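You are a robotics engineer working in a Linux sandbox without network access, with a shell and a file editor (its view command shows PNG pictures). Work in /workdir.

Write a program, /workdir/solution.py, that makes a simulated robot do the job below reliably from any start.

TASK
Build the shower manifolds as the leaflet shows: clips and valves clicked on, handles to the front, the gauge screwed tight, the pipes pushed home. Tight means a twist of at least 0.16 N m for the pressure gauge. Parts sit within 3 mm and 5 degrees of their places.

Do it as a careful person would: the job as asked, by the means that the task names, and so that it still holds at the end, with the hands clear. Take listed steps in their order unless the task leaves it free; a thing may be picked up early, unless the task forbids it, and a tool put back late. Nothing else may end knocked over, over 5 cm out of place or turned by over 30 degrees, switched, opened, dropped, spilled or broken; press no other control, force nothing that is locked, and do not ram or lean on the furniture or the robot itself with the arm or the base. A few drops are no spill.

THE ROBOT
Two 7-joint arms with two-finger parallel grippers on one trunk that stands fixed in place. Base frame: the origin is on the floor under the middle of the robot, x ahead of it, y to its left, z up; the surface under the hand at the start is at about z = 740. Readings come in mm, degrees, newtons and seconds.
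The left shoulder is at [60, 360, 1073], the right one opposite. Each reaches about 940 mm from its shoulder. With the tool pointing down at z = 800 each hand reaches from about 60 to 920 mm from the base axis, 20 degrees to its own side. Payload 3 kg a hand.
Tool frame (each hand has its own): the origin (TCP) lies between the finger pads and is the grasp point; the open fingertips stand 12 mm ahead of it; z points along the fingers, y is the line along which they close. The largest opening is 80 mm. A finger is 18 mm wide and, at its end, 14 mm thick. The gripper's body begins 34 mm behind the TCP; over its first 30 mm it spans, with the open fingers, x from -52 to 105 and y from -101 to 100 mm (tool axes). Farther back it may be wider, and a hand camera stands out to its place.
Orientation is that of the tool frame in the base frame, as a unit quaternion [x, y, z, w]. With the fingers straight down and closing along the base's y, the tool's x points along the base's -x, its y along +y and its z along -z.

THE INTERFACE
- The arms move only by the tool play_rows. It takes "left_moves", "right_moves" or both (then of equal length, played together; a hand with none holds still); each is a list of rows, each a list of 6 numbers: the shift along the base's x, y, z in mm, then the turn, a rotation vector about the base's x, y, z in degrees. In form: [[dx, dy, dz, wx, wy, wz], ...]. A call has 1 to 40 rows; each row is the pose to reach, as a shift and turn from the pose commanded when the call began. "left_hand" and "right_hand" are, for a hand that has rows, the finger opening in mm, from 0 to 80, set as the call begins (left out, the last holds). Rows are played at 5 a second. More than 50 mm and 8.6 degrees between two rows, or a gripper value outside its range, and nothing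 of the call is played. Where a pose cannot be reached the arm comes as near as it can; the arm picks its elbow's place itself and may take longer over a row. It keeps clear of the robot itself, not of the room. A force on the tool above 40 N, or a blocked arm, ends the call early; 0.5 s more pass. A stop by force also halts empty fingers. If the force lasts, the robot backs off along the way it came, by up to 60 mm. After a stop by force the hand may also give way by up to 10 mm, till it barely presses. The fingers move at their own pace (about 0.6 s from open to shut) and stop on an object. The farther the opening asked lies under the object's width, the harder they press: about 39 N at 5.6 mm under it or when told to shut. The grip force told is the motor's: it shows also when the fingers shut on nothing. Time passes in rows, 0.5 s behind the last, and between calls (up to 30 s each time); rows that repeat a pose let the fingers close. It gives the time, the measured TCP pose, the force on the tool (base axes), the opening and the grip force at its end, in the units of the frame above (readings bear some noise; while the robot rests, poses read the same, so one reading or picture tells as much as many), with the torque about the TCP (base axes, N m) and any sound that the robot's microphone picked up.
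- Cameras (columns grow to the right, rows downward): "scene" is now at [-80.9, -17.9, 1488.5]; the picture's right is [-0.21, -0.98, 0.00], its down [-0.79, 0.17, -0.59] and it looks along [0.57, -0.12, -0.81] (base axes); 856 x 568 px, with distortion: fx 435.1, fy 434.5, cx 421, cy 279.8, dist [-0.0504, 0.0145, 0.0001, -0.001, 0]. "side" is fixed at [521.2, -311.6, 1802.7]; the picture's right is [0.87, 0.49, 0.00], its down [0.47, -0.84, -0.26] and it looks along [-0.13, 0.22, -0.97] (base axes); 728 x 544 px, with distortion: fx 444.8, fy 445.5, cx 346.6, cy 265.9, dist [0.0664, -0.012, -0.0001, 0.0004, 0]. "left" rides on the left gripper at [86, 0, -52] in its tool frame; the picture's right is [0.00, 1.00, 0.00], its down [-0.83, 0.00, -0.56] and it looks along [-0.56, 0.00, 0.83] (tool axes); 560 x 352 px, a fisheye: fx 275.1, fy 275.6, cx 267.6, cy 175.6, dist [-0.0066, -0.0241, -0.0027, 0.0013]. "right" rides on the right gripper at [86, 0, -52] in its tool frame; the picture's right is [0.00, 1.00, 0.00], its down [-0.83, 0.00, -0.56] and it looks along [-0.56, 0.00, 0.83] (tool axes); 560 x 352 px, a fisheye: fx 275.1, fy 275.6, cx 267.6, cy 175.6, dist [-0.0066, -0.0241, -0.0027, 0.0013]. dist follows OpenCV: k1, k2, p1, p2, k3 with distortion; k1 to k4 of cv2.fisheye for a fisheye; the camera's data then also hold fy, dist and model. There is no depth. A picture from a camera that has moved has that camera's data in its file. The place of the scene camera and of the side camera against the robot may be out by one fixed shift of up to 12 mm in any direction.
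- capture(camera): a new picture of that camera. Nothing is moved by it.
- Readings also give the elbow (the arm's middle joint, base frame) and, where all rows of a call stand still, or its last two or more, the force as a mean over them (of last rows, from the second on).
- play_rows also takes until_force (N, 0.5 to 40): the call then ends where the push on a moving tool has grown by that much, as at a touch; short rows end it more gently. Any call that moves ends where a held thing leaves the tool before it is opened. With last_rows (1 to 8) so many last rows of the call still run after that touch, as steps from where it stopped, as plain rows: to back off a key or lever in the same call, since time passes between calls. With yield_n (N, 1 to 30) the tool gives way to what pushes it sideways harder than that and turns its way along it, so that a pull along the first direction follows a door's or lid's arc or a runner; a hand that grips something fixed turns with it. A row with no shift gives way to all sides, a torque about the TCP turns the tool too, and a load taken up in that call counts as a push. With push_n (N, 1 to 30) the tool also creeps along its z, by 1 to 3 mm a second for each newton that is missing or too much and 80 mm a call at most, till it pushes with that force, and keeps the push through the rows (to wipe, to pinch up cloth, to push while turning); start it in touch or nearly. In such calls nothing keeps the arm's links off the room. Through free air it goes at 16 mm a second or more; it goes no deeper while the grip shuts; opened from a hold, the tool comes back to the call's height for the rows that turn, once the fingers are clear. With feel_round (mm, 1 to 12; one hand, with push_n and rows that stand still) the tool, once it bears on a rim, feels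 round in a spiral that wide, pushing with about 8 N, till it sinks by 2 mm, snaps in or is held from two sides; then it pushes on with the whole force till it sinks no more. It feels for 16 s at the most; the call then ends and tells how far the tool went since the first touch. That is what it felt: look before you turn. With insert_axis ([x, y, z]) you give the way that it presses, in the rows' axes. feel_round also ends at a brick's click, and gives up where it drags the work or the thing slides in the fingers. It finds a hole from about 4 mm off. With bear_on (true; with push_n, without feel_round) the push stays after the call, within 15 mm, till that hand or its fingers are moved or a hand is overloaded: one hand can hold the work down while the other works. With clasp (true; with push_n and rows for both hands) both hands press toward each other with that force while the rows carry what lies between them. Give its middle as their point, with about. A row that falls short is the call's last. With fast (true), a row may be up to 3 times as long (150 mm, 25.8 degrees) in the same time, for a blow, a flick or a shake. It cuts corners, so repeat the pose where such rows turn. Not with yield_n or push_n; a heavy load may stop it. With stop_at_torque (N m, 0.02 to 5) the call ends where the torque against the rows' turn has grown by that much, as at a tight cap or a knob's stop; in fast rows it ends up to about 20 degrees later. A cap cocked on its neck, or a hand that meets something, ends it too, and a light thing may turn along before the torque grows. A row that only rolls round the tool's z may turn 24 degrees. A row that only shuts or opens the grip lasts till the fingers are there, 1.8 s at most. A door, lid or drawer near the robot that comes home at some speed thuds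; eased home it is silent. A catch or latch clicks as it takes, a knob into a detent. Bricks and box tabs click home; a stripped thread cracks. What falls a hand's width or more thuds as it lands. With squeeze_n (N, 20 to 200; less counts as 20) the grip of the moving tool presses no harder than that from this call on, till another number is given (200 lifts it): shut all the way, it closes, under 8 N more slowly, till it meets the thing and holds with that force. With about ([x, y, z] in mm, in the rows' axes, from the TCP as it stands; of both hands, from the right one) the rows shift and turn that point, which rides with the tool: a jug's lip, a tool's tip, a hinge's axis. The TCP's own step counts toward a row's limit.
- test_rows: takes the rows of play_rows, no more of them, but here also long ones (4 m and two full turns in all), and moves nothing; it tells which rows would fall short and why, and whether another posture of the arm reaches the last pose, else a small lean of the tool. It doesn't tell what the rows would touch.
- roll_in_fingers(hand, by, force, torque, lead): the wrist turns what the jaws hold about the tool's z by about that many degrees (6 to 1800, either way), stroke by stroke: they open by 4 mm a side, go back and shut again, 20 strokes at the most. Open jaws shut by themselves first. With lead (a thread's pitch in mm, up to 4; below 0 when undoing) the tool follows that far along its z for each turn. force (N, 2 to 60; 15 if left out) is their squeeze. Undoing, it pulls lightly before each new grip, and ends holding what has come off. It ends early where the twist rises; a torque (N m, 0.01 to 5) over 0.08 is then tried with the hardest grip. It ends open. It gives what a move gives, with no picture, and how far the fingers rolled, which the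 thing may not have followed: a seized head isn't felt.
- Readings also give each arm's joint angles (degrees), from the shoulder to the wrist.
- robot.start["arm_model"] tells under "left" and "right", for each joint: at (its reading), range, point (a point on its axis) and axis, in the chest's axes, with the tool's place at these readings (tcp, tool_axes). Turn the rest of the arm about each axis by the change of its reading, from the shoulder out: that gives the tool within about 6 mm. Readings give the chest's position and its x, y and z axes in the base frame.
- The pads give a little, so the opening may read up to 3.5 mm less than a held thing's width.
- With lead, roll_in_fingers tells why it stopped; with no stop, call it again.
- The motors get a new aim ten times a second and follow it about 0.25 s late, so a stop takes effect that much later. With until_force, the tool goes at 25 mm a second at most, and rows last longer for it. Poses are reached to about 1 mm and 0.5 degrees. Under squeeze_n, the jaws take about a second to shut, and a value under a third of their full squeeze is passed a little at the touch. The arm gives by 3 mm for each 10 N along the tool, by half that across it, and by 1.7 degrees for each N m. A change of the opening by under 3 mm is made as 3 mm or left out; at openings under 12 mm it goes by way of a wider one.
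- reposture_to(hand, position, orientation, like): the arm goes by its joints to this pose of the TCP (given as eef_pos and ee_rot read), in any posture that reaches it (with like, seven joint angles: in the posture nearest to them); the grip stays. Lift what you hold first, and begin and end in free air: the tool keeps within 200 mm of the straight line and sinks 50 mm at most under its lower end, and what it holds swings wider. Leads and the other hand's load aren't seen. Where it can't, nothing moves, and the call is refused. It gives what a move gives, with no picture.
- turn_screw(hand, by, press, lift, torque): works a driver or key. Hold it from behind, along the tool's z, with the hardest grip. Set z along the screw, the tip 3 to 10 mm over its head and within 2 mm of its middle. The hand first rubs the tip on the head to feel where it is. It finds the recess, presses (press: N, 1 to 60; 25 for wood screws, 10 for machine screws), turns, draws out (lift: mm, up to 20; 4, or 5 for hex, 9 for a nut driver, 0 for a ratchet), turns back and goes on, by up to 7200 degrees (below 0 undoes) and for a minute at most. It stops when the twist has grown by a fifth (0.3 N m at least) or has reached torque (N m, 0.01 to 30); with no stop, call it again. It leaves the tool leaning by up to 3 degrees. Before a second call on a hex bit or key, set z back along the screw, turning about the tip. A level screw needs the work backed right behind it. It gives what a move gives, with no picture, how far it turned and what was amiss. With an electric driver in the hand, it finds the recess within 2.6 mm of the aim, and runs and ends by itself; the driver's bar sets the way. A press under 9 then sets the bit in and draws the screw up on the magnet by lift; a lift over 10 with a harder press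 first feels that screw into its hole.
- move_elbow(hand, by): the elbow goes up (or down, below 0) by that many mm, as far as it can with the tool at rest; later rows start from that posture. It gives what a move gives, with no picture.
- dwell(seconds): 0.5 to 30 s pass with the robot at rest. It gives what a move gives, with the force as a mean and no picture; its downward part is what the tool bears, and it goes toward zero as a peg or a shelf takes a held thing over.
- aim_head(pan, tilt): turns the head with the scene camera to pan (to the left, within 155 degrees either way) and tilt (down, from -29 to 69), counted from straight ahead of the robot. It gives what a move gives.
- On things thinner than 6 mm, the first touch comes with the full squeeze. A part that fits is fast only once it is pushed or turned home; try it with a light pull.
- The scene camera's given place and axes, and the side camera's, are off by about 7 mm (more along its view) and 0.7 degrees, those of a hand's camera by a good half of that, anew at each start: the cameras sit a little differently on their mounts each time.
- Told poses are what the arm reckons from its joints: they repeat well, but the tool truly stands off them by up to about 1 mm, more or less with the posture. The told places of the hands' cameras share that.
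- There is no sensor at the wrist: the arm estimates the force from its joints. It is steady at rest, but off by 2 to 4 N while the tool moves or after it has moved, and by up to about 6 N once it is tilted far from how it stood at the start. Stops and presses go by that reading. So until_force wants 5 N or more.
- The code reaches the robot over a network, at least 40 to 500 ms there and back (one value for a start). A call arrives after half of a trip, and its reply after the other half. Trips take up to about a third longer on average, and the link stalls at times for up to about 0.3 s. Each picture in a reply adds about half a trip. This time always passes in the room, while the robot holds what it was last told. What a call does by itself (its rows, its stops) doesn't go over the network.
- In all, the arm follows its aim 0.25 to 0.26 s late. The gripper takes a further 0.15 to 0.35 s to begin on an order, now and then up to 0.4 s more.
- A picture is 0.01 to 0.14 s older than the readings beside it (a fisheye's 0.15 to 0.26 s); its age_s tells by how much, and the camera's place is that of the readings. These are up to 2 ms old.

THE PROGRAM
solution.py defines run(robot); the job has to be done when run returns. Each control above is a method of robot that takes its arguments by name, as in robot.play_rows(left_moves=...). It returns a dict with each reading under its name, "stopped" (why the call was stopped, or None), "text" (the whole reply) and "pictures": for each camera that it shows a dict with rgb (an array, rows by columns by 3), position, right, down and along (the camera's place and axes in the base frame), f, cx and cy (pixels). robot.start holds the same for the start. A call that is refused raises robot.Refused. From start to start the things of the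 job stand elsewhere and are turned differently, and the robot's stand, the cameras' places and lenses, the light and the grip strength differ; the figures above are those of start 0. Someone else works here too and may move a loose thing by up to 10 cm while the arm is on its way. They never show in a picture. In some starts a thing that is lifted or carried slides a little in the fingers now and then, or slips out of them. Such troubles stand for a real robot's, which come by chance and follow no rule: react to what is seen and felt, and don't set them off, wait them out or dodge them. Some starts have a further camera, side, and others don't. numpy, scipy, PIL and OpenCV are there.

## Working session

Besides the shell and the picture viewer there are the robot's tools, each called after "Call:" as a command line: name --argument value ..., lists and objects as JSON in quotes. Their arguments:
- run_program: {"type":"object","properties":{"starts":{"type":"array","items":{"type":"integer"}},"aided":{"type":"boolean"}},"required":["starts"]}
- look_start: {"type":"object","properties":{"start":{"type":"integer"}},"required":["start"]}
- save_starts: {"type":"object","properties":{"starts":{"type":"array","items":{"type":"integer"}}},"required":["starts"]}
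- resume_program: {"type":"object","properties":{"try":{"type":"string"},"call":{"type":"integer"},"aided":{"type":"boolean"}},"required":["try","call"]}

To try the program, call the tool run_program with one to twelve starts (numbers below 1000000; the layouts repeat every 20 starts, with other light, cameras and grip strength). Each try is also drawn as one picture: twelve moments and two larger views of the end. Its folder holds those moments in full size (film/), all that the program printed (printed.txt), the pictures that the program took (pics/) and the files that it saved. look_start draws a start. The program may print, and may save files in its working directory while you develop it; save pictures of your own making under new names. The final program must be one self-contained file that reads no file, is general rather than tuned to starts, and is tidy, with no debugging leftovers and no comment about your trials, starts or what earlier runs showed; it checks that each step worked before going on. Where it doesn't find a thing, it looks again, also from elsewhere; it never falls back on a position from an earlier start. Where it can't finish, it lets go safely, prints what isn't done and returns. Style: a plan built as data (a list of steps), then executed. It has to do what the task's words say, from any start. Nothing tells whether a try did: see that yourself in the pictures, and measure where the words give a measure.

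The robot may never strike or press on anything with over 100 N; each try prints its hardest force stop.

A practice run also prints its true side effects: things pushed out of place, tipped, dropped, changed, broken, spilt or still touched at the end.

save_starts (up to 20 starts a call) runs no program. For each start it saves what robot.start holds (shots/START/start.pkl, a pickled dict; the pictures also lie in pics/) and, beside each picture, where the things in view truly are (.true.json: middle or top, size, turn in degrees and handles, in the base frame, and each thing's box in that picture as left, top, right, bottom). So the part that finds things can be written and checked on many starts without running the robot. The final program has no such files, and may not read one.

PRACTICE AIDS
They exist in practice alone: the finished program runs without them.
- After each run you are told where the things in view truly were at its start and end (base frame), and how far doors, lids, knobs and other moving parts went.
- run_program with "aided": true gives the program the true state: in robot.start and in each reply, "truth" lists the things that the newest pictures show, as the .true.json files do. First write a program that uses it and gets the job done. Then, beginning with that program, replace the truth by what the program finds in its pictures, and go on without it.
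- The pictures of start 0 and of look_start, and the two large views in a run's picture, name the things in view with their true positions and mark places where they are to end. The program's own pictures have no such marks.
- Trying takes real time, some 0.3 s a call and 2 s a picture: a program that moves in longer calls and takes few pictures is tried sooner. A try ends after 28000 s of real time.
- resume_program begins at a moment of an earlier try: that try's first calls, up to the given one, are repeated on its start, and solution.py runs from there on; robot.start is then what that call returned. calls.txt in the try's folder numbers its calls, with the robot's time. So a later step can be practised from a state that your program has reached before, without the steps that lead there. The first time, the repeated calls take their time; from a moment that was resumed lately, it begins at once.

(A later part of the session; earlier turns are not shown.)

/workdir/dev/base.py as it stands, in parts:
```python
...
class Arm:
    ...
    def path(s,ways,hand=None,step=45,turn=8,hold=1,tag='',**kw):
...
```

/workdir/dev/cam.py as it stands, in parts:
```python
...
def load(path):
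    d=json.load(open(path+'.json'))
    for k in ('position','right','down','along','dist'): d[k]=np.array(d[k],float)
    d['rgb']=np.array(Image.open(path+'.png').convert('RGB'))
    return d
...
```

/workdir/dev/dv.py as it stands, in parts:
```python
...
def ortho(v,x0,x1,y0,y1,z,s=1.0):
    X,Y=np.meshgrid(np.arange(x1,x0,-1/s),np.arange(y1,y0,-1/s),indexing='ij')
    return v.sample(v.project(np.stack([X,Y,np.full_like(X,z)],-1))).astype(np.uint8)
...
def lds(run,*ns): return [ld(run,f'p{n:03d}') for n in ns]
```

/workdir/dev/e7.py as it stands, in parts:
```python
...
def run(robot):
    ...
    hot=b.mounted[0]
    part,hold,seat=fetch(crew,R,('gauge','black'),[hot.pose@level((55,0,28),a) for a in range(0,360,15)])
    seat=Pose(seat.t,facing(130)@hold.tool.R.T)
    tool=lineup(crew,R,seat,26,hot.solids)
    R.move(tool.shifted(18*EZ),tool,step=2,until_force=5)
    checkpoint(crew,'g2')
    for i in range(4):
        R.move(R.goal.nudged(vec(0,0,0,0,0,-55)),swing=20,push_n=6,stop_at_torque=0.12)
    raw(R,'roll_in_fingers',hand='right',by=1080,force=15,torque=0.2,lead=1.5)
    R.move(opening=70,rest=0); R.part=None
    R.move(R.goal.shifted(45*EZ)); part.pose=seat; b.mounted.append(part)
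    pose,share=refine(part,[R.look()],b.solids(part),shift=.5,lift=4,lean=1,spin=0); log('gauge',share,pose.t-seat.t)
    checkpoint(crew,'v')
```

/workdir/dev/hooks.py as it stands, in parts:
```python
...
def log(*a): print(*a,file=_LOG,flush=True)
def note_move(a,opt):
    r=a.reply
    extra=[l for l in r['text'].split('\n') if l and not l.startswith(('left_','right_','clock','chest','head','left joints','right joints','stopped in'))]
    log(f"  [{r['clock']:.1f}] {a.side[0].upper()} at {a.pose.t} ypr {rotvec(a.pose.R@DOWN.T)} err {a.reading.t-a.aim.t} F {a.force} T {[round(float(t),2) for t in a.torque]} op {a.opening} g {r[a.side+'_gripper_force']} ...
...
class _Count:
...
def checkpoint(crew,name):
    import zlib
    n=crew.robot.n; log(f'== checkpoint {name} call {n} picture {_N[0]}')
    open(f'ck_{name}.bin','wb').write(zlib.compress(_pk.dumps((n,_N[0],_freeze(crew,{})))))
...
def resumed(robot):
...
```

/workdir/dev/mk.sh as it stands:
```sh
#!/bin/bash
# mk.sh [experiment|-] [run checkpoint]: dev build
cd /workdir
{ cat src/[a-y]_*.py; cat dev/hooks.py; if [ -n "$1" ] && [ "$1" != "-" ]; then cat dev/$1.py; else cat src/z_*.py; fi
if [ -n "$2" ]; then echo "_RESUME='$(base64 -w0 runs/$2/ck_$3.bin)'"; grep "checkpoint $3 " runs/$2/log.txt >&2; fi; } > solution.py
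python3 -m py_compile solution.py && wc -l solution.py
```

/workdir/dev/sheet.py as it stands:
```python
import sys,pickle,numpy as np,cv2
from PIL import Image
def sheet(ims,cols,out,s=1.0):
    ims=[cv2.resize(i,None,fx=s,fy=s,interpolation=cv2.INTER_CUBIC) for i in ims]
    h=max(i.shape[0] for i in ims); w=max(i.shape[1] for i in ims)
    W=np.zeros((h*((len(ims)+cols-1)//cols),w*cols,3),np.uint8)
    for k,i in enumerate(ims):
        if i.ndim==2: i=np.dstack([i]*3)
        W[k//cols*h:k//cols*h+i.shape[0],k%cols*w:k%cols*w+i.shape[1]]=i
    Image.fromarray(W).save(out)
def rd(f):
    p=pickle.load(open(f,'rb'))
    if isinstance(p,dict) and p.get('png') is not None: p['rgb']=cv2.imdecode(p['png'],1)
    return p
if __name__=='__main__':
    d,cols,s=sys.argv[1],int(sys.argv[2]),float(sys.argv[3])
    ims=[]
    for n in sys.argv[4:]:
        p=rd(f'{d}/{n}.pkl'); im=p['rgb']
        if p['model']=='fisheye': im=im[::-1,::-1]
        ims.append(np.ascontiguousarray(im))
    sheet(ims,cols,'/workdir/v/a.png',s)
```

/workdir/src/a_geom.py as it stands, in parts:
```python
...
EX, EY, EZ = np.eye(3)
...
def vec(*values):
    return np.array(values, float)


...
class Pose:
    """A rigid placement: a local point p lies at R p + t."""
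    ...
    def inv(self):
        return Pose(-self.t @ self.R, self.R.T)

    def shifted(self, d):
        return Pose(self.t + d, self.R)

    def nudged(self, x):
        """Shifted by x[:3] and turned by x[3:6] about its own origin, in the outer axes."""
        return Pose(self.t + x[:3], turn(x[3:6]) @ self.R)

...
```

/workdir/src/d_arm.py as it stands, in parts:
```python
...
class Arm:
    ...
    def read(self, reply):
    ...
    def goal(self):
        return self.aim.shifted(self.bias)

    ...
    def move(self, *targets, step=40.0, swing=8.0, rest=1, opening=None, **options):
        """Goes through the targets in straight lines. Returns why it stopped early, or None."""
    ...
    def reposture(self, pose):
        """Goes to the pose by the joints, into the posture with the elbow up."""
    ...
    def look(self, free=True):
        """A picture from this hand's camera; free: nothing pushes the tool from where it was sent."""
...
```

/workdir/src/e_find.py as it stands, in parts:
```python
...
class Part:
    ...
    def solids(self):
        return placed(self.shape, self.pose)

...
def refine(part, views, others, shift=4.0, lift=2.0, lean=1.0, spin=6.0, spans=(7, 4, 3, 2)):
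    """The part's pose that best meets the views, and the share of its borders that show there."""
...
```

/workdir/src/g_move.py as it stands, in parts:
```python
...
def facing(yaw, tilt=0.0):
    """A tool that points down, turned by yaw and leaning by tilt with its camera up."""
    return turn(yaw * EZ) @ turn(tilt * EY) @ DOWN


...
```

```bash
cd /workdir; cat > dev/e9.py <<'EOF'
def raw(arm,name,**kw):
    arm.read(getattr(arm.robot,name)(**kw)); arm.aim=arm.reading; note_move(arm,kw); log('TEXT',[l for l in arm.reply['text'].split('\n') if not l.startswith(('left','chest','head'))], [k for k in arm.reply if not k.startswith(('left','right'))])
def run(robot):
    robot=_Count(robot); crew=resumed(robot); b=crew.bench; L,R=crew.arms['left'],crew.arms['right']
    g=b.mounted[-1]; hot,cold=b.mounted[:2]
    tool=Pose(g.pose((0,0,40)),facing(70))
    R.reposture(tool.shifted(110*EZ)); R.move(tool.shifted(35*EZ),opening=63); R.look()
    R.move(tool,step=8,until_force=9); R.move(opening=0,rest=0)
    for i in range(3):
        raw(R,'roll_in_fingers',hand='right',by=1800,force=15,torque=0.2,lead=1.5)
        if R.reply['stopped'] or 'tight' in R.reply['text'] or 'twist' in R.reply['text']: break
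    R.move(opening=66,rest=0); R.move(R.goal.shifted(45*EZ))
    pose,share=refine(g,[R.look()],b.solids(g),shift=.5,lift=4,lean=1,spin=0); log('gauge',share,hot.pose.inv()(pose.t))
    tool=Pose(pose((0,0,37)),facing(70))
    R.reposture(tool.shifted(110*EZ)); R.move(tool.shifted(35*EZ),opening=63)
    R.move(tool,step=8,until_force=9); R.move(opening=0,rest=0)
    checkpoint(crew,'t')
    roll=lambda a,**k: R.move(R.goal.nudged(vec(0,0,0,0,0,-a)),swing=12,rest=2,**k)
    roll(0)
    for a in (-.5,.5,.5,.5,1,1,2,2,3,3,4,4,5,5,5,5,10,10,10,10,10,10,10):
        roll(a)
        if 'heard' in R.reply['text']: break
    R.move(opening=66,rest=0); R.move(R.goal.shifted(45*EZ))
    pose,share=refine(g,[R.look()],b.solids(g),shift=.5,lift=4,lean=1,spin=0); log('gauge',share,hot.pose.inv()(pose.t))
EOF
dev/mk.sh e9 011_start10 v
```

```text
1335 solution.py== checkpoint v call 233 picture 48
```

Call:
resume_program --try "011_start10" --call 233

```text
start 10: the program ran to its end; ended at 567 s after 40 calls; force stops 0; side effects: none; picture: runs/013_start10/film.png
truly, at the start (base frame, mm): hot manifold middle [544.0, 229.0, 785.0], turned 1.0 degrees; red pipe tail middle [646.0, -423.0, 797.0], turned -93.0 degrees; red pipe tail middle [643.0, -498.0, 797.0], turned -93.0 degrees; cold manifold middle [546.0, 148.0, 785.0], turned 1.0 degrees; blue pipe tail middle [571.0, -420.0, 797.0], turned -93.0 degrees; blue pipe tail middle [568.0, -495.0, 797.0], turned -93.0 degrees; blue pipe tail middle [564.0, -570.0, 797.0], turned -93.0 degrees; red push-fit valve middle [489.0, -416.0, 784.0], turned -93.0 degrees; red push-fit valve middle [485.0, -491.0, 784.0], turned -93.0 degrees; blue push-fit valve middle [409.0, -412.0, 784.0],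 turned -93.0 degrees; blue push-fit valve middle [405.0, -487.0, 784.0], turned -93.0 degrees; blue push-fit valve middle [402.0, -562.0, 784.0], turned -93.0 degrees; saddle clip middle [433.0, 69.0, 767.0], turned -89.0 degrees; saddle clip middle [513.0, 71.0, 767.0], turned -89.0 degrees; saddle clip middle [593.0, 72.0, 767.0], turned -89.0 degrees; saddle clip middle [673.0, 74.0, 767.0], turned -89.0 degrees
truly, at the end (base frame, mm): hot manifold middle [605.0, -139.0, 784.0], turned -90.0 degrees; red pipe tail middle [646.0, -423.0, 797.0], turned -93.0 degrees; red pipe tail middle [643.0, -498.0, 797.0], turned -93.0 degrees; cold manifold middle [495.0, -138.0, 784.0], turned -90.0 degrees; blue pipe tail middle [571.0, -420.0, 797.0], turned -93.0 degrees; blue pipe tail middle [568.0, -495.0, 797.0], turned -93.0 degrees; blue pipe tail middle [564.0, -570.0, 797.0], turned -93.0 degrees; red push-fit valve middle [489.0, -416.0, 784.0], turned -93.0 degrees; red push-fit valve middle [485.0, -491.0, 784.0], turned -93.0 degrees; blue push-fit valve middle [409.0, -412.0, 784.0], turned -93.0 degrees; blue push-fit valve middle [405.0, -487.0, 784.0], turned -93.0 degrees; blue push-fit valve middle [402.0, -562.0, 784.0], turned -93.0 degrees; saddle clip middle [605.0, -68.0, 777.0], turned -90.0 degrees; saddle clip middle [605.0, -252.0, 777.0], turned 90.0 degrees; saddle clip middle [495.0, -252.0, 778.0], turned -90.0 degrees; saddle clip middle [495.0, -68.0, 777.0], turned -90.0 degrees
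```

```bash
cd /workdir; sed -E 's/ +/ /g; s/\[ /[/g; s/ \]/]/g' runs/013_start10/log.txt | cut -c1-900
```

```text
 [477.7] R at [605.7 -215.2 937.8] ypr [0. 0.1 69.9] err [0. 0. 0.] F [-0.6 1.9 1.5] T [-0.2, -0.13, -0.01] op 69.6 g 0.0 q [15 13 0 123 0 44 -55] {'reposture': array([15., 13., -0., 123., -0., 44., -55.])} 
 [479.3] R at [606.2 -214.6 863.6] ypr [0. 0.1 69.8] err [0.3 0.3 0.3] F [0.6 1. 0.5] T [-0.16, 0.02, 0.01] op 62.6 g 0.1 q [15 21 0 124 0 35 -55] {'right_hand': 63.0} 
 [479.3] R picture p049 off [0.3 0.1 0.3] bias [0.3 0.6 -0.7]
 [482.5] R at [606.1 -215.3 828.4] ypr [0.2 -0.4 70.3] err [0.2 -0.3 0.1] F [0.5 0.5 0.7] T [0.0, 0.03, 0.02] op 62.6 g 0.0 q [14 25 0 124 0 30 -56] {'until_force': 9} 
 [484.6] R at [606. -215.2 828.5] ypr [0.2 -0.5 70.3] err [0.1 -0.2 0.2] F [0.2 0.4 0.9] T [0.0, 0.0, 0.02] op 49.2 g 37.5 q [14 25 0 124 0 30 -56] {'right_hand': 0.0} 
 [512.7] R at [605.3 -215.2 826.7] ypr [0.1 -0.5 27.3] err [0. 0. 0.] F [-0. 1.4 -0.4] T [-0.03, -0.17, -0.14] op 74.6 g 0.1 q [18 25 -2 124 2 30 -14] {'hand': 'right', 'by': 1800, 'force': 15, 'torque': 0.2, 'lead': 1.5} the twist at the wrist rose to the torque asked for ['fingers rolled: 270.0', 'strokes: 4', 'stopped: the twist at the wrist rose to the torque asked for']
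TEXT ['clock: 512.7', 'right_eef_pos: [605.0, -215.8, 827.4]', 'right_ee_rot: [-0.236, 0.972, 0.001, 0.004]', 'right_force: [-0.2, 1.3, -0.5]', 'right_mean force: [-0.04, 1.42, -0.44]', 'right_wrist_torque: [-0.03, -0.17, -0.14]', 'right_opening: 74.6', 'right_gripper_force: 0.1', 'right_joint angles: [17.5, 25.3, -2.5, 124.5, 2.4, 29.9, -14.1]', 'right_elbow: [260.9, -301.0, 1324.0]', 'fingers rolled: 270.0', 'strokes: 4', 'stopped: the twist at the wrist rose to the torque asked for'] ['stopped', 'text', 'clock', 'chest position', 'chest axes', 'head pan, tilt', 'fingers rolled', 'strokes', 'pictures']
 [514.3] R at [605.3 -215.2 826.7] ypr [0.1 -0.3 27.2] err [0. 0. 0.] F [-0.1 1.2 -0.4] T [-0.03, -0.15, -0.15] op 65.5 g 0.0 q [18 25 -2 124 2 30 -14] {'right_hand': 66.0} 
 [515.9] R at [605.3 -215.6 871.8] ypr [0.1 -0.3 27.3] err [0. -0.4 0.1] F [-0.8 -0.2 -0.4] T [-0.08, -0.17, -0.02] op 65.5 g 0.1 q [18 20 -3 125 2 35 -14] 
 [515.9] R picture p050 off [-0.2 -0.3 -0.3] bias [0.3 0.7 -0.8]
gauge 0.8737864077669902 [54.9 0.1 29.3]
 [518.8] R at [606. -214.5 936.4] ypr [0.1 0. 70.] err [0. 0. 0.] F [-0.4 0.3 -0.9] T [0.03, -0.1, -0.07] op 65.5 g 0.1 q [11 13 4 123 -1 44 -55] {'reposture': array([15., 13., -0., 123., -0., 44., -55.])} 
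 [520.4] R at [606. -215.1 861.5] ypr [-0.2 0. 69.9] err [-0. -0.4 -0.] F [0. 0.1 0.1] T [0.06, -0.22, 0.0] op 62.6 g 0.0 q [15 21 0 124 0 34 -55] {'right_hand': 63.0} 
 [523.1] R at [605.9 -215.2 826.6] ypr [-0.1 -0.1 69.9] err [-0.1 -0.5 0.1] F [0.4 1.2 -0.1] T [-0.11, -0.03, 0.12] op 62.6 g 0.1 q [14 25 0 124 -1 30 -55] {'until_force': 9} 
 [525.2] R at [605.5 -215.2 826.7] ypr [-0.1 -0.1 69.9] err [-0.5 -0.5 0.2] F [0.5 1.2 0.1] T [-0.15, 0.02, 0.12] op 49.4 g 37.9 q [14 25 0 124 -1 30 -55] {'right_hand': 0.0} 
== checkpoint t call 246 picture 50
 [526.8] R at [605.5 -215.2 826.7] ypr [-0.1 -0.1 69.9] err [-0.5 -0.5 0.2] F [0.5 1.3 0.1] T [-0.13, 0.01, 0.13] op 49.4 g 37.5 q [14 25 0 124 -1 30 -55] 
 [528.3] R at [605.7 -215.2 826.7] ypr [-0.2 -0.1 70.] err [-0.3 -0.5 0.2] F [1.3 1.4 0.4] T [-0.12, 0.03, -0.07] op 49.4 g 37.8 q [14 25 0 124 -1 30 -55] 
 [529.9] R at [605.7 -215.2 826.7] ypr [-0.2 -0.1 70.] err [-0.3 -0.5 0.2] F [1.2 1. 0.5] T [-0.13, 0.04, 0.09] op 49.4 g 37.8 q [14 25 0 124 -1 30 -55] 
 [531.4] R at [605.6 -215.2 826.7] ypr [-0.2 -0.1 69.8] err [-0.4 -0.5 0.2] F [0.6 0.5 0.8] T [-0.09, 0.03, 0.29] op 49.4 g 38.1 q [14 25 0 124 -1 30 -54] 
 [533.0] R at [605.5 -215.2 826.7] ypr [-0.2 -0.2 69.5] err [-0.5 -0.5 0.2] F [0.7 0.1 0.6] T [-0.04, 0.03, 0.35] op 49.4 g 38.0 q [15 25 0 124 -1 30 -54] 
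 [534.5] R at [605.4 -215.2 826.7] ypr [-0.2 -0.2 68.4] err [-0.6 -0.5 0.2] F [-0.7 0.5 1.] T [-0.11, -0.02, 0.36] op 49.4 g 37.8 q [15 25 0 124 0 30 -53] 
 [536.1] R at [605.4 -215.1 826.8] ypr [-0.2 -0.1 67.6] err [-0.6 -0.4 0.3] F [-0.7 0.5 -0.7] T [-0.12, -0.04, 0.41] op 49.4 g 38.6 q [15 25 0 124 0 30 -52] 
 [537.7] R at [605.4 -215. 826.8] ypr [-0.2 -0.1 65.5] err [-0.6 -0.3 0.3] F [0.2 0.2 -0.2] T [-0.06, 0.06, 0.3] op 49.4 g 37.4 q [15 25 0 124 0 30 -51] 
 [539.2] R at [605.4 -215. 826.7] ypr [-0.2 -0.1 63.6] err [-0.6 -0.3 0.2] F [-2. 0.3 0.1] T [-0.01, -0.14, 0.31] op 49.4 g 37.4 q [16 25 -1 124 0 30 -49] 
 [540.8] R at [605.4 -215. 826.7] ypr [-0.1 -0.1 60.5] err [-0.6 -0.3 0.2] F [0.2 0.7 -0.8] T [-0.03, 0.0, 0.21] op 49.4 g 38.5 q [16 25 -1 124 1 30 -46] 
 [542.3] R at [606. -214.5 826.8] ypr [-0.1 0. 58.4] err [-0. 0.2 0.3] F [2.4 2.2 -0.2] T [-0.11, 0.11, 0.85] op 49.4 g 38.3 q [17 25 -2 124 1 30 -44] 
 [544.0] R at [605.2 -215.7 826.7] ypr [-0.1 0.1 54.1] err [-0.8 -1. 0.2] F [-2.4 -0.8 1.] T [-0.15, 0.06, 0.79] op 49.4 g 37.9 q [17 25 -2 124 2 31 -40] 
 [545.6] R at [605.5 -214.9 826.9] ypr [0. 0. 49.7] err [-0.5 -0.2 0.4] F [-1.4 0. 1.2] T [0.0, 0.08, 0.53] op 49.0 g 36.6 q [18 25 -3 124 2 31 -37] 
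 [547.1] R at [606.2 -214.2 826.9] ypr [0. 0. 45.5] err [0.2 0.5 0.4] F [0.8 3.2 0.7] T [-0.18, -0.06, 1.0] op 48.7 g 35.5 q [19 26 -4 124 3 31 -33] 
 [548.7] R at [606.3 -214.4 826.9] ypr [0. 0. 40.6] err [0.3 0.3 0.4] F [1.1 2. -0.4] T [-0.14, -0.02, 0.97] op 49.2 g 37.1 q [20 26 -5 124 4 31 -28] 
 [550.3] R at [605.7 -214.8 826.9] ypr [0. 0. 35.5] err [-0.3 -0.1 0.4] F [1.1 0.5 -0.2] T [-0.08, 0.09, 0.89] op 49.4 g 37.9 q [21 26 -6 124 5 31 -24] 
 [551.9] R at [606.5 -214.7 826.8] ypr [0. 0.1 29.9] err [0.5 0. 0.3] F [2.3 -0. -0.3] T [-0.06, 0.12, 0.76] op 49.2 g 37.3 q [22 26 -6 124 5 31 -19] 
 [553.9] R at [606.8 -214.3 827.1] ypr [-0.3 0. 20.4] err [0.8 0.4 0.6] F [1.3 2.7 2.6] T [-0.21, -0.05, 0.78] op 49.2 g 37.9 q [24 26 -8 124 6 31 -10] 
 [555.4] R at [606.7 -215. 826.9] ypr [0. 0.1 10.1] err [0.7 -0.3 0.4] F [2.4 -0.1 0.2] T [0.05, -0.02, 0.72] op 49.4 g 37.9 q [25 26 -10 124 8 31 -1] 
 [557.1] R at [606.1 -215. 827.] ypr [0. 0.1 0.9] err [0.1 -0.3 0.5] F [0.7 1.4 0.5] T [-0.12, -0.04, 1.12] op 48.7 g 36.7 q [27 26 -12 124 10 31 7] 
 [558.6] R at [605.5 -214.7 827.] ypr [0. 0.2 -9.6] err [-0.5 0. 0.5] F [-3. 0.7 1.1] T [-0.09, -0.15, 0.76] op 49.4 g 38.4 q [29 26 -13 124 11 32 17] 
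 [560.2] R at [605.5 -214.6 827.] ypr [0. 0.3 -20.4] err [-0.5 0.1 0.5] F [-1.7 0.5 0.4] T [0.04, 0.02, 0.49] op 48.7 g 37.2 q [31 26 -15 124 13 32 26] 
 [561.7] R at [605.9 -214.6 827.1] ypr [0.1 0.2 -29.5] err [-0.1 0.1 0.6] F [0.8 1. -0.2] T [-0.02, -0.23, 0.89] op 49.4 g 38.1 q [32 27 -17 124 14 32 34] 
 [563.3] R at [604.9 -213.8 827.2] ypr [-0.1 0. -40.5] err [-1.1 0.9 0.7] F [-1. 2.6 1.3] T [0.11, -0.12, 0.19] op 49.0 g 38.6 q [35 27 -19 124 16 32 44] 
 [564.8] R at [605.8 -215.2 826.1] ypr [-0.2 0.1 -41.] err [-0.2 -0.5 -0.4] F [-0.3 1. 0.6] T [0.14, -0.14, -0.22] op 66.0 g 0.1 q [34 27 -19 124 16 32 45] {'right_hand': 66.0} 
 [566.4] R at [605.7 -215.2 871.6] ypr [-0.2 0.1 -41.] err [-0.3 -0.5 0.1] F [-0.6 0.5 -0.8] T [-0.06, -0.18, 0.11] op 66.0 g 0.1 q [36 21 -21 124 12 37 47] 
 [566.4] R picture p051 off [-0.4 -0.2 -0.2] bias [0.3 0.7 -0.8]
gauge 0.9207920792079208 [54.6 -0.2 29.]
```

```bash
cd /workdir; cat > /tmp/t.py <<'EOF'
exec(open('/workdir/dev/dv.py').read())
V=lds('013_start10',49,50,51)
ims=[ortho(v,606-32,606+32,-215-32,-215+32,z,6) for v,z in zip(V,(838,836,836))]
sheet(ims,3,'/workdir/v/a.png')
EOF
python3 /tmp/t.py
```

```text
(no output)
```

View /workdir/v/a.png

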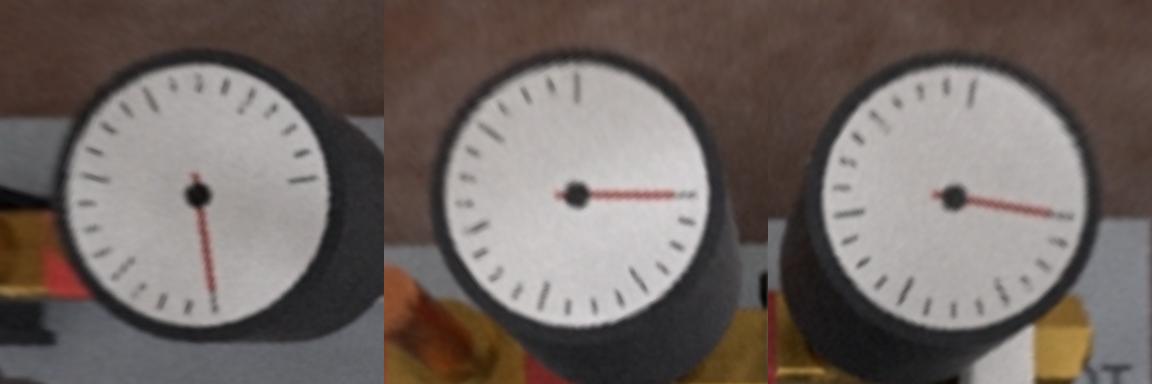

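```bash
cd /workdir; sed -n '/checkpoint p0/,/checkpoint p1/p;/checkpoint p3/,/checkpoint p4/p' runs/012_start10/log.txt | sed -E 's/ T \[[^]]*\]//; s/ q \[[^]]*\]//; s/ ypr \[[^]]*\]//; s/ +/ /g; s/\[ /[/g; s/ \]/]/g' | cut -c1-170
```

```text
== checkpoint p0 call 347 picture 65
 [677.1] R at [646.7 -422.3 868.1] err [0.1 0.2 -0.6] F [2. -0.5 0.4] op 28.8 g 0.1 {'right_hand': 28.5} 
 [677.1] R picture p066 off [0.1 0.1 -0.4] bias [0.1 0.6 -0.9]
 pick red pipe 1.0 [-0.1 -0.2 0.3] [-0. 0. -0.]
 [680.7] R at [646.4 -423.2 831.] err [-0. -0.5 0.1] F [0.1 0.9 0.6] op 28.8 g 0.0 {'until_force': 9} 
 [682.3] R at [646.3 -423.1 830.9] err [-0.1 -0.4 0.] F [0.2 1.1 0.7] op 15.1 g 37.9 {'right_hand': 0.0} 
 [684.1] R at [646.3 -423.2 863.2] err [-0.1 -0.5 0.3] F [-0.1 0.6 -0.4] op 15.1 g 38.1 
 [688.2] R at [605.6 -105.4 942.4] err [0.4 0.2 0.1] F [-0.3 0.5 0.6] op 15.1 g 37.7 
 [688.2] R picture p067 off [0.6 -0.1 0.1] bias [0.2 0.5 -0.9]
 grip 0.88 [0.2 -0.2 0. 0. -0.1 0.] [0.4 0.1 0.2 0.1 0.2 0.5]
 base 0.86 101 [0.5 -0.6 0. -0.] [0.2 0.2 0.3 0.1]
target [605.9 -106. 912.4]
 [692.3] R at [605.4 -105.7 911.8] err [-0.5 0.3 0.4] F [-0.2 0.8 0.4] op 15.1 g 38.0 {'until_force': 6} 
 [693.9] R at [605.9 -106. 910.4] err [-0. 0. 0.5] F [0.3 0.3 0.3] op 15.1 g 38.1 
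 [695.4] R at [606.1 -105.9 910.3] err [0.2 0.1 1.9] F [0.1 0.1 4.1] op 15.1 g 38.3 
 [696.9] R at [606.4 -106. 910.2] err [0.5 0. 3.3] F [-0.2 0.6 6.] op 15.1 g 37.6 
 [698.5] R at [606.3 -105.8 910.1] err [-0.1 0.2 1.4] F [-0.5 -0.3 9.5] op 15.1 g 38.2 
 [700.0] R at [606.3 -105.4 909.9] err [-0.1 0.6 2.7] F [-1.5 -0.3 11.6] op 15.1 g 38.4 
 [701.6] R at [606.3 -105.3 909.9] err [-0.1 0.7 4.2] F [-1.4 -0.2 13.4] op 15.1 g 38.1 
 [703.2] R at [606.4 -105.2 909.9] err [0.1 0.1 1.5] F [-2.3 -0.7 17.] op 15.1 g 37.4 
 [704.8] R at [606.7 -105. 909.9] err [0.4 0.3 3.] F [-2.8 -1. 19.1] op 15.1 g 37.7 
 [706.5] R at [607.4 -104.7 909.9] err [0.7 0.3 1.5] F [-3.6 -0.7 22.3] op 15.1 g 38.6 
 [708.1] R at [607.7 -104.7 909.9] err [1. 0.3 3.] F [-4. 0.1 24.1] op 15.1 g 37.6 
 [709.7] R at [607.6 -104.7 909.8] err [-0.1 0. 1.4] F [-3.1 -0.4 27.3] op 15.1 g 37.7 
 [711.2] R at [607.7 -104.6 909.8] err [0. 0.1 2.9] F [-3.5 -0.7 29.5] op 15.1 g 38.5 
 [712.9] R at [608. -104.2 909.6] err [0.3 0.5 4.2] F [-3.1 -0.7 30.8] op 15.1 g 38.0 
 [714.9] R at [608.6 -104.4 908.4] err [0.6 -0.2 -1.2] F [0.2 0.7 0.5] op 25.2 g 0.0 {'right_hand': 25.5} 
 [716.4] R at [605.5 -106.4 937.2] err [-2.5 -2.2 -17.4] F [-0.9 1.6 1.8] op 25.2 g 0.1 
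 [716.4] R picture p068 off [-0.1 0.1 -0.] bias [0.2 0.6 -0.9]
mounted red pipe 0.99 [0.1 -0.3 -1.3] [-0.1 -0.1 -0.]
 truth red pipe tail [606.0, -106.0, 876.0] -90.0 0 mine-truth [-0.6 0.2 2.] 
== checkpoint p1 call 373 picture 68
== checkpoint p3 call 401 picture 74
 [774.3] R at [568.6 -494.4 868.7] err [0.1 -0.5 0.2] F [0.2 -0.2 1.7] op 28.3 g 0.1 {'right_hand': 28.5} 
 [774.3] R picture p075 off [-0.1 -0.2 0.4] bias [0.1 0.6 -1.]
 pick blue pipe 1.0 [-0.2 -0.2 0.2] [-0.1 -0.2 0.]
 [777.8] R at [568.4 -493.9 830.4] err [0.1 0.2 -0.3] F [-0.5 0. 0.1] op 28.3 g 0.1 {'until_force': 9} 
 [779.4] R at [568.4 -494. 830.3] err [0.1 0.1 -0.4] F [-0.3 0. 0.1] op 15.1 g 38.0 {'right_hand': 0.0} 
 [781.2] R at [568.3 -493.7 862.3] err [0. 0.4 -0.4] F [-0.8 0.5 -0.5] op 15.1 g 37.7 
 [785.6] R at [497.3 -158. 944.7] err [0.3 0.4 0.2] F [0. 0.1 -0.3] op 15.1 g 38.1 
 [785.6] R picture p076 off [0.7 0.2 0.3] bias [0.2 0.6 -0.9]
 grip 0.87 [0.2 -0.2 -0. 0. -0.1 0.] [0.4 0.1 0.2 0.1 0.2 0.5]
 base 0.87 91 [0.1 -0.9 0. 0.] [0.2 0.2 0.3 0.1]
target [497.2 -159. 914.5]
 [789.7] R at [497.3 -158.6 914.2] err [0. 0.3 0.6] F [0.5 -0.4 1.6] op 15.1 g 37.9 {'until_force': 6} 
 [792.5] R at [498.1 -158.3 909.4] err [0.8 0.6 -4.2] F [-1.7 -1. 18.2] op 15.1 g 37.8 {'push_n': 22} ['heard: snap']
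 [794.8] R at [498. -158.3 909.4] err [-0.1 0. -6.] F [0.3 -0.2 8.5] op 15.1 g 38.2 {'until_force': 6} 
 [797.0] R at [498.3 -158.4 909.3] err [0.3 -0.1 -0.1] F [-2. -0.3 20.9] op 15.1 g 38.2 {'push_n': 22} 
 [799.1] R at [498.2 -158.4 909.3] err [-0.1 0. 0.] F [-0.2 0.5 0.6] op 25.2 g 0.0 {'right_hand': 25.5} 
 [800.7] R at [496.5 -159.3 944.4] err [-1.8 -0.9 -9.9] F [-0.4 -0.1 0.7] op 25.2 g 0.1 
 [800.7] R picture p077 off [-0. 0.1 -0.1] bias [0.2 0.6 -1.]
mounted blue pipe 0.94 [0.5 -0.3 -3.8] [0.4 -0.7 -0.]
 truth blue pipe tail [496.0, -160.0, 876.0] -91.0 1 mine-truth [0.7 0.8 1.7] 
== checkpoint p4 call 417 picture 77
```

View /workdir/runs/012_start10/film.png

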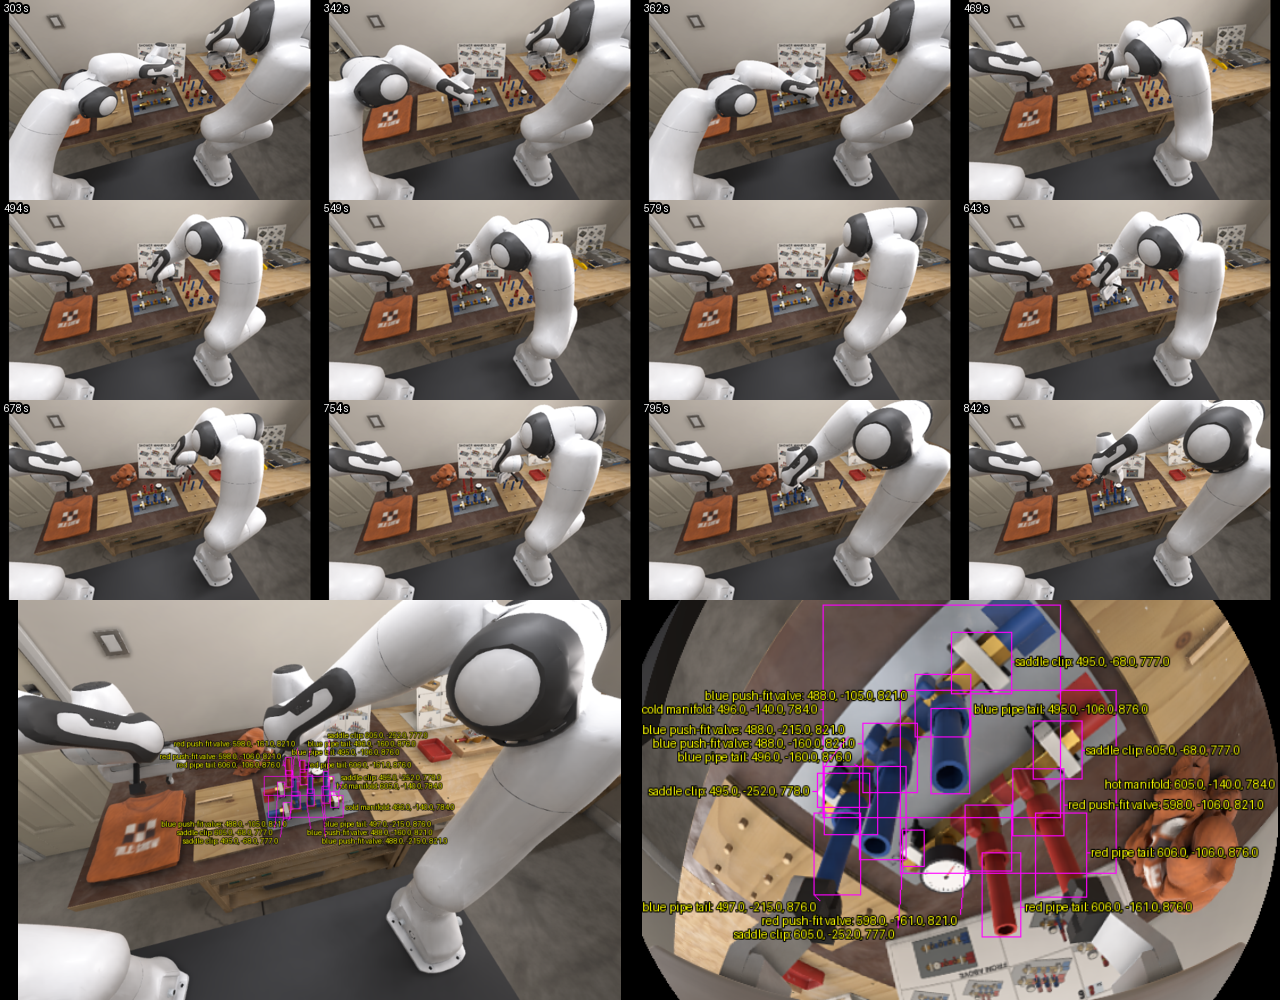

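```bash
cd /workdir; grep -hE "^mounted|truth|grip |base " runs/012_start10/log.txt | head -24 | cut -c1-150; ls shots | tr '\n' ' '; ls shots/3 shots/3/pics; python3 - <<'EOF'
import pickle,json,glob
s=pickle.load(open('shots/3/start.pkl','rb')); print(s.keys()); print(s['arm_model']['left']['range'])
T=json.load(open(glob.glob('shots/3/pics/*scene.true.json')[0])); print(json.dumps(T)[:1500])
EOF
```

```text
  grip 0.7 [-0.6 -0.2 -0.3  0.1 -0.   0.4] [0.3 0.1 0.3 0.1 0.2 0.4]
  base 0.76 225 [ 0.4 -0.2  0.   0.1] [0.2 0.1 0.2 0.1]
mounted red valve 0.8 [-0.2 -0.4  1.8] [-0.1 -0.2  0.8]
  truth red push-fit valve [598.0, -106.0, 821.0] -90.0 1 mine-truth [0.4 0.4 1.3] 
  grip 0.82 [-0.8 -0.   0.4  0.  -0.1  0.1] [0.3 0.1 0.3 0.1 0.2 0.4]
  base 0.69 163 [ 0.3 -0.2 -0.   0.2] [0.2 0.1 0.2 0.1]
mounted red valve 0.78 [ 0.2 -0.2 -0.4] [-0.2 -0.1  0.4]
  truth red push-fit valve [598.0, -161.0, 821.0] -89.0 0 mine-truth [ 0.8  0.8 -1. ] 
  grip 0.77 [-0.2 -0.2  0.8  0.1 -0.1 -0.3] [0.3 0.1 0.3 0.1 0.2 0.4]
  base 0.77 295 [-0.2  0.3  0.   0. ] [0.1 0.1 0.2 0.1]
mounted blue valve 0.84 [ 0.1 -0.9 -0.6] [-0.2  0.2 -0.6]
  truth blue push-fit valve [488.0, -105.0, 821.0] -91.0 1 mine-truth [ 1.2  0.9 -1.1] 
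  grip 0.78 [-0.1 -0.1  0.8  0.  -0.2 -0.1] [0.3 0.1 0.2 0.1 0.2 0.5]
  base 0.93 107 [ 0.  -0.7 -0.1 -0. ] [0.2 0.1 0.3 0.1]
mounted blue valve 0.79 [-0.2 -0.5  4.1] [-0.3  0.4  0.3]
  truth blue push-fit valve [488.0, -160.0, 826.0] -91.0 0 mine-truth [ 1.   1.2 -1.4] 
  grip 0.82 [-0.2 -0.   0.1  0.   0.  -0.1] [0.3 0.1 0.3 0.1 0.2 0.4]
  base 0.78 96 [ 0.5 -0.8 -0.   0. ] [0.2 0.2 0.3 0.1]
mounted blue valve 0.86 [-0.1 -1.2 -0.3] [-0.4  0.4  0.4]
  truth blue push-fit valve [488.0, -215.0, 821.0] -91.0 1 mine-truth [ 1.2  0.6 -0.8] 
  grip 0.88 [ 0.2 -0.2  0.   0.  -0.1  0. ] [0.4 0.1 0.2 0.1 0.2 0.5]
  base 0.86 101 [ 0.5 -0.6  0.  -0. ] [0.2 0.2 0.3 0.1]
mounted red pipe 0.99 [ 0.1 -0.3 -1.3] [-0.1 -0.1 -0. ]
  truth red pipe tail [606.0, -106.0, 876.0] -90.0 0 mine-truth [-0.6  0.2  2. ] 
0 1 10 11 12 13 14 15 16 17 18 19 2 3 4 5 6 7 8 9 shots/3:
pics
start.pkl

shots/3/pics:
000_left.json
000_left.png
000_left.true.json
000_right.json
000_right.png
000_right.true.json
000_scene.json
000_scene.png
000_scene.true.json
000_side.json
000_side.png
000_side.true.json
dict_keys(['stopped', 'text', 'clock', 'left_eef_pos', 'left_ee_rot', 'left_force', 'left_wrist_torque', 'left_opening', 'left_gripper_force', 'left_joint angles', 'left_elbow', 'right_eef_pos', 'right_ee_rot', 'right_force', 'right_wrist_torque', 'right_opening', 'right_gripper_force', 'right_joint angles', 'right_elbow', 'chest position', 'chest axes', 'head pan, tilt', 'pictures', 'arm_model'])
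[[-164.0, 164.0], [-99.0, 99.0], [-164.0, 164.0], [6.0, 174.0], [-164.0, 164.0], [-33.0, 179.0], [-209.0, 119.0]]
{"time_s": 0.0, "things": [{"name": "hot manifold", "centre": [434.0, 238.0, 785.0], "size": [274.0, 29.0, 50.0], "yaw": 0.0, "tilt": 0, "foot_top_z": [760.0, 810.0], "box": [219, 248, 238, 371]}, {"name": "red pipe tail", "centre": [538.0, -410.0, 797.0], "size": [15.0, 15.0, 90.0], "yaw": -89.0, "tilt": 0, "foot_top_z": [752.0, 842.0], "box": [514, 184, 528, 218]}, {"name": "red pipe tail", "centre": [539.0, -485.0, 797.0], "size": [15.0, 15.0, 90.0], "yaw": -89.0, "tilt": 0, "foot_top_z": [752.0, 842.0], "box": [543, 179, 560, 213]}, {"name": "cold manifold", "centre": [434.0, 157.0, 785.0], "size": [274.0, 29.0, 50.0], "yaw": 0.0, "tilt": 0, "foot_top_z": [760.0, 810.0], "box": [261, 241, 282, 361]}, {"name": "blue pipe tail", "centre": [463.0, -410.0, 797.0], "size": [15.0, 15.0, 90.0], "yaw": -89.0, "tilt": 0, "foot_top_z": [752.0, 842.0], "box": [526, 208, 542, 242]}, {"name": "blue pipe tail", "centre": [464.0, -485.0, 797.0], "size": [15.0, 15.0, 90.0], "yaw": -89.0, "tilt": 0, "foot_top_z": [752.0, 842.0], "box": [556, 202, 575, 236]}, {"name": "blue pipe tail", "centre": [465.0, -560.0, 797.0], "size": [15.0, 15.0, 90.0], "yaw": -89.0, "tilt": 0, "foot_top_z": [752.0, 842.0], "box": [586, 196, 607, 230]}, {"name": "red push-fit valve", "centre": [381.0, -411.0, 784.0], "size": [25.0, 41.0, 64.0], "yaw": -89.0, "tilt": 0, "foot_top_z": [752.0, 816.0], "box": [538, 241, 557, 271]}, {"name": "red push-fit valve", "centre": [381.0, -486.0, 784.0], "size": [25.0, 41.0, 
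```

```bash
cd /workdir; cat > /tmp/t.py <<'EOF'
exec(open('/workdir/dev/dv.py').read())
import json
for n in range(20):
    T={}
    for f in glob.glob(f'/workdir/shots/{n}/pics/*.true.json'):
        for t in json.load(open(f))['things']: T[(t['name'],tuple(t['centre']))]=t
    s=pickle.load(open(f'/workdir/shots/{n}/start.pkl','rb'))
    ly=[t for t in T.values() if t['tilt']>20]
    print(n,len(T),[(t['name'][:4],t['centre'],t['size'],t['yaw'],t['tilt']) for t in ly if 'valve' in t['name'] or n<4])
EOF
python3 /tmp/t.py; python3 - <<'EOF'
import pickle,numpy as np,cv2
from PIL import Image
import sys; sys.path.insert(0,'/workdir/dev')
from sheet import sheet
ims=[]
for n in (3,4,5,7,8,9,13,15,17,18,19,1):
    s=pickle.load(open(f'/workdir/shots/{n}/start.pkl','rb')); im=s['pictures']['scene']['rgb']
    h,w=im.shape[:2]; im=cv2.resize(np.ascontiguousarray(im[int(h*.2):int(h*.72),int(w*.18):int(w*.86)]),(520,270),interpolation=cv2.INTER_CUBIC); cv2.putText(im,str(n),(5,25),0,1,(255,255,0),2); ims.append(im)
sheet(ims,3,'/workdir/v/a.png')
EOF
```

```text
0 16 [('sadd', [599.0, 136.0, 760.0], [16.0, 51.0, 30.0], -123.0, 90)]
1 16 [('sadd', [444.0, 69.0, 760.0], [16.0, 51.0, 30.0], 178.0, 90)]
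2 16 [('sadd', [460.0, 214.0, 760.0], [16.0, 51.0, 30.0], 88.0, 90), ('sadd', [702.0, 207.0, 760.0], [16.0, 51.0, 30.0], -5.0, 90)]
3 16 [('blue', [284.0, -463.0, 763.0], [25.0, 41.0, 64.0], 124.0, 90), ('sadd', [388.0, 67.0, 760.0], [16.0, 51.0, 30.0], 117.0, 90)]
4 16 [('red ', [424.0, -255.0, 763.0], [25.0, 41.0, 64.0], -134.0, 90)]
5 16 [('blue', [389.0, -429.0, 759.0], [25.0, 41.0, 64.0], -90.0, 90)]
6 16 []
7 16 [('red ', [386.0, -487.0, 764.0], [25.0, 41.0, 64.0], 86.0, 90), ('blue', [325.0, -411.0, 763.0], [25.0, 41.0, 64.0], -57.0, 90)]
8 16 [('blue', [341.0, -265.0, 763.0], [25.0, 41.0, 64.0], 157.0, 90)]
9 16 [('blue', [386.0, -318.0, 763.0], [25.0, 41.0, 64.0], 43.0, 90)]
10 16 []
11 16 []
12 16 []
13 16 [('red ', [404.0, -369.0, 763.0], [25.0, 41.0, 64.0], -143.0, 90)]
14 16 []
15 16 [('blue', [424.0, -415.0, 764.0], [25.0, 41.0, 64.0], 107.0, 90)]
16 16 []
17 16 [('blue', [370.0, -473.0, 763.0], [25.0, 41.0, 64.0], -118.0, 90)]
18 16 [('red ', [359.0, -340.0, 763.0], [25.0, 41.0, 64.0], 98.0, 90)]
19 16 [('red ', [471.0, -236.0, 763.0], [25.0, 41.0, 64.0], 14.0, 90)]
```

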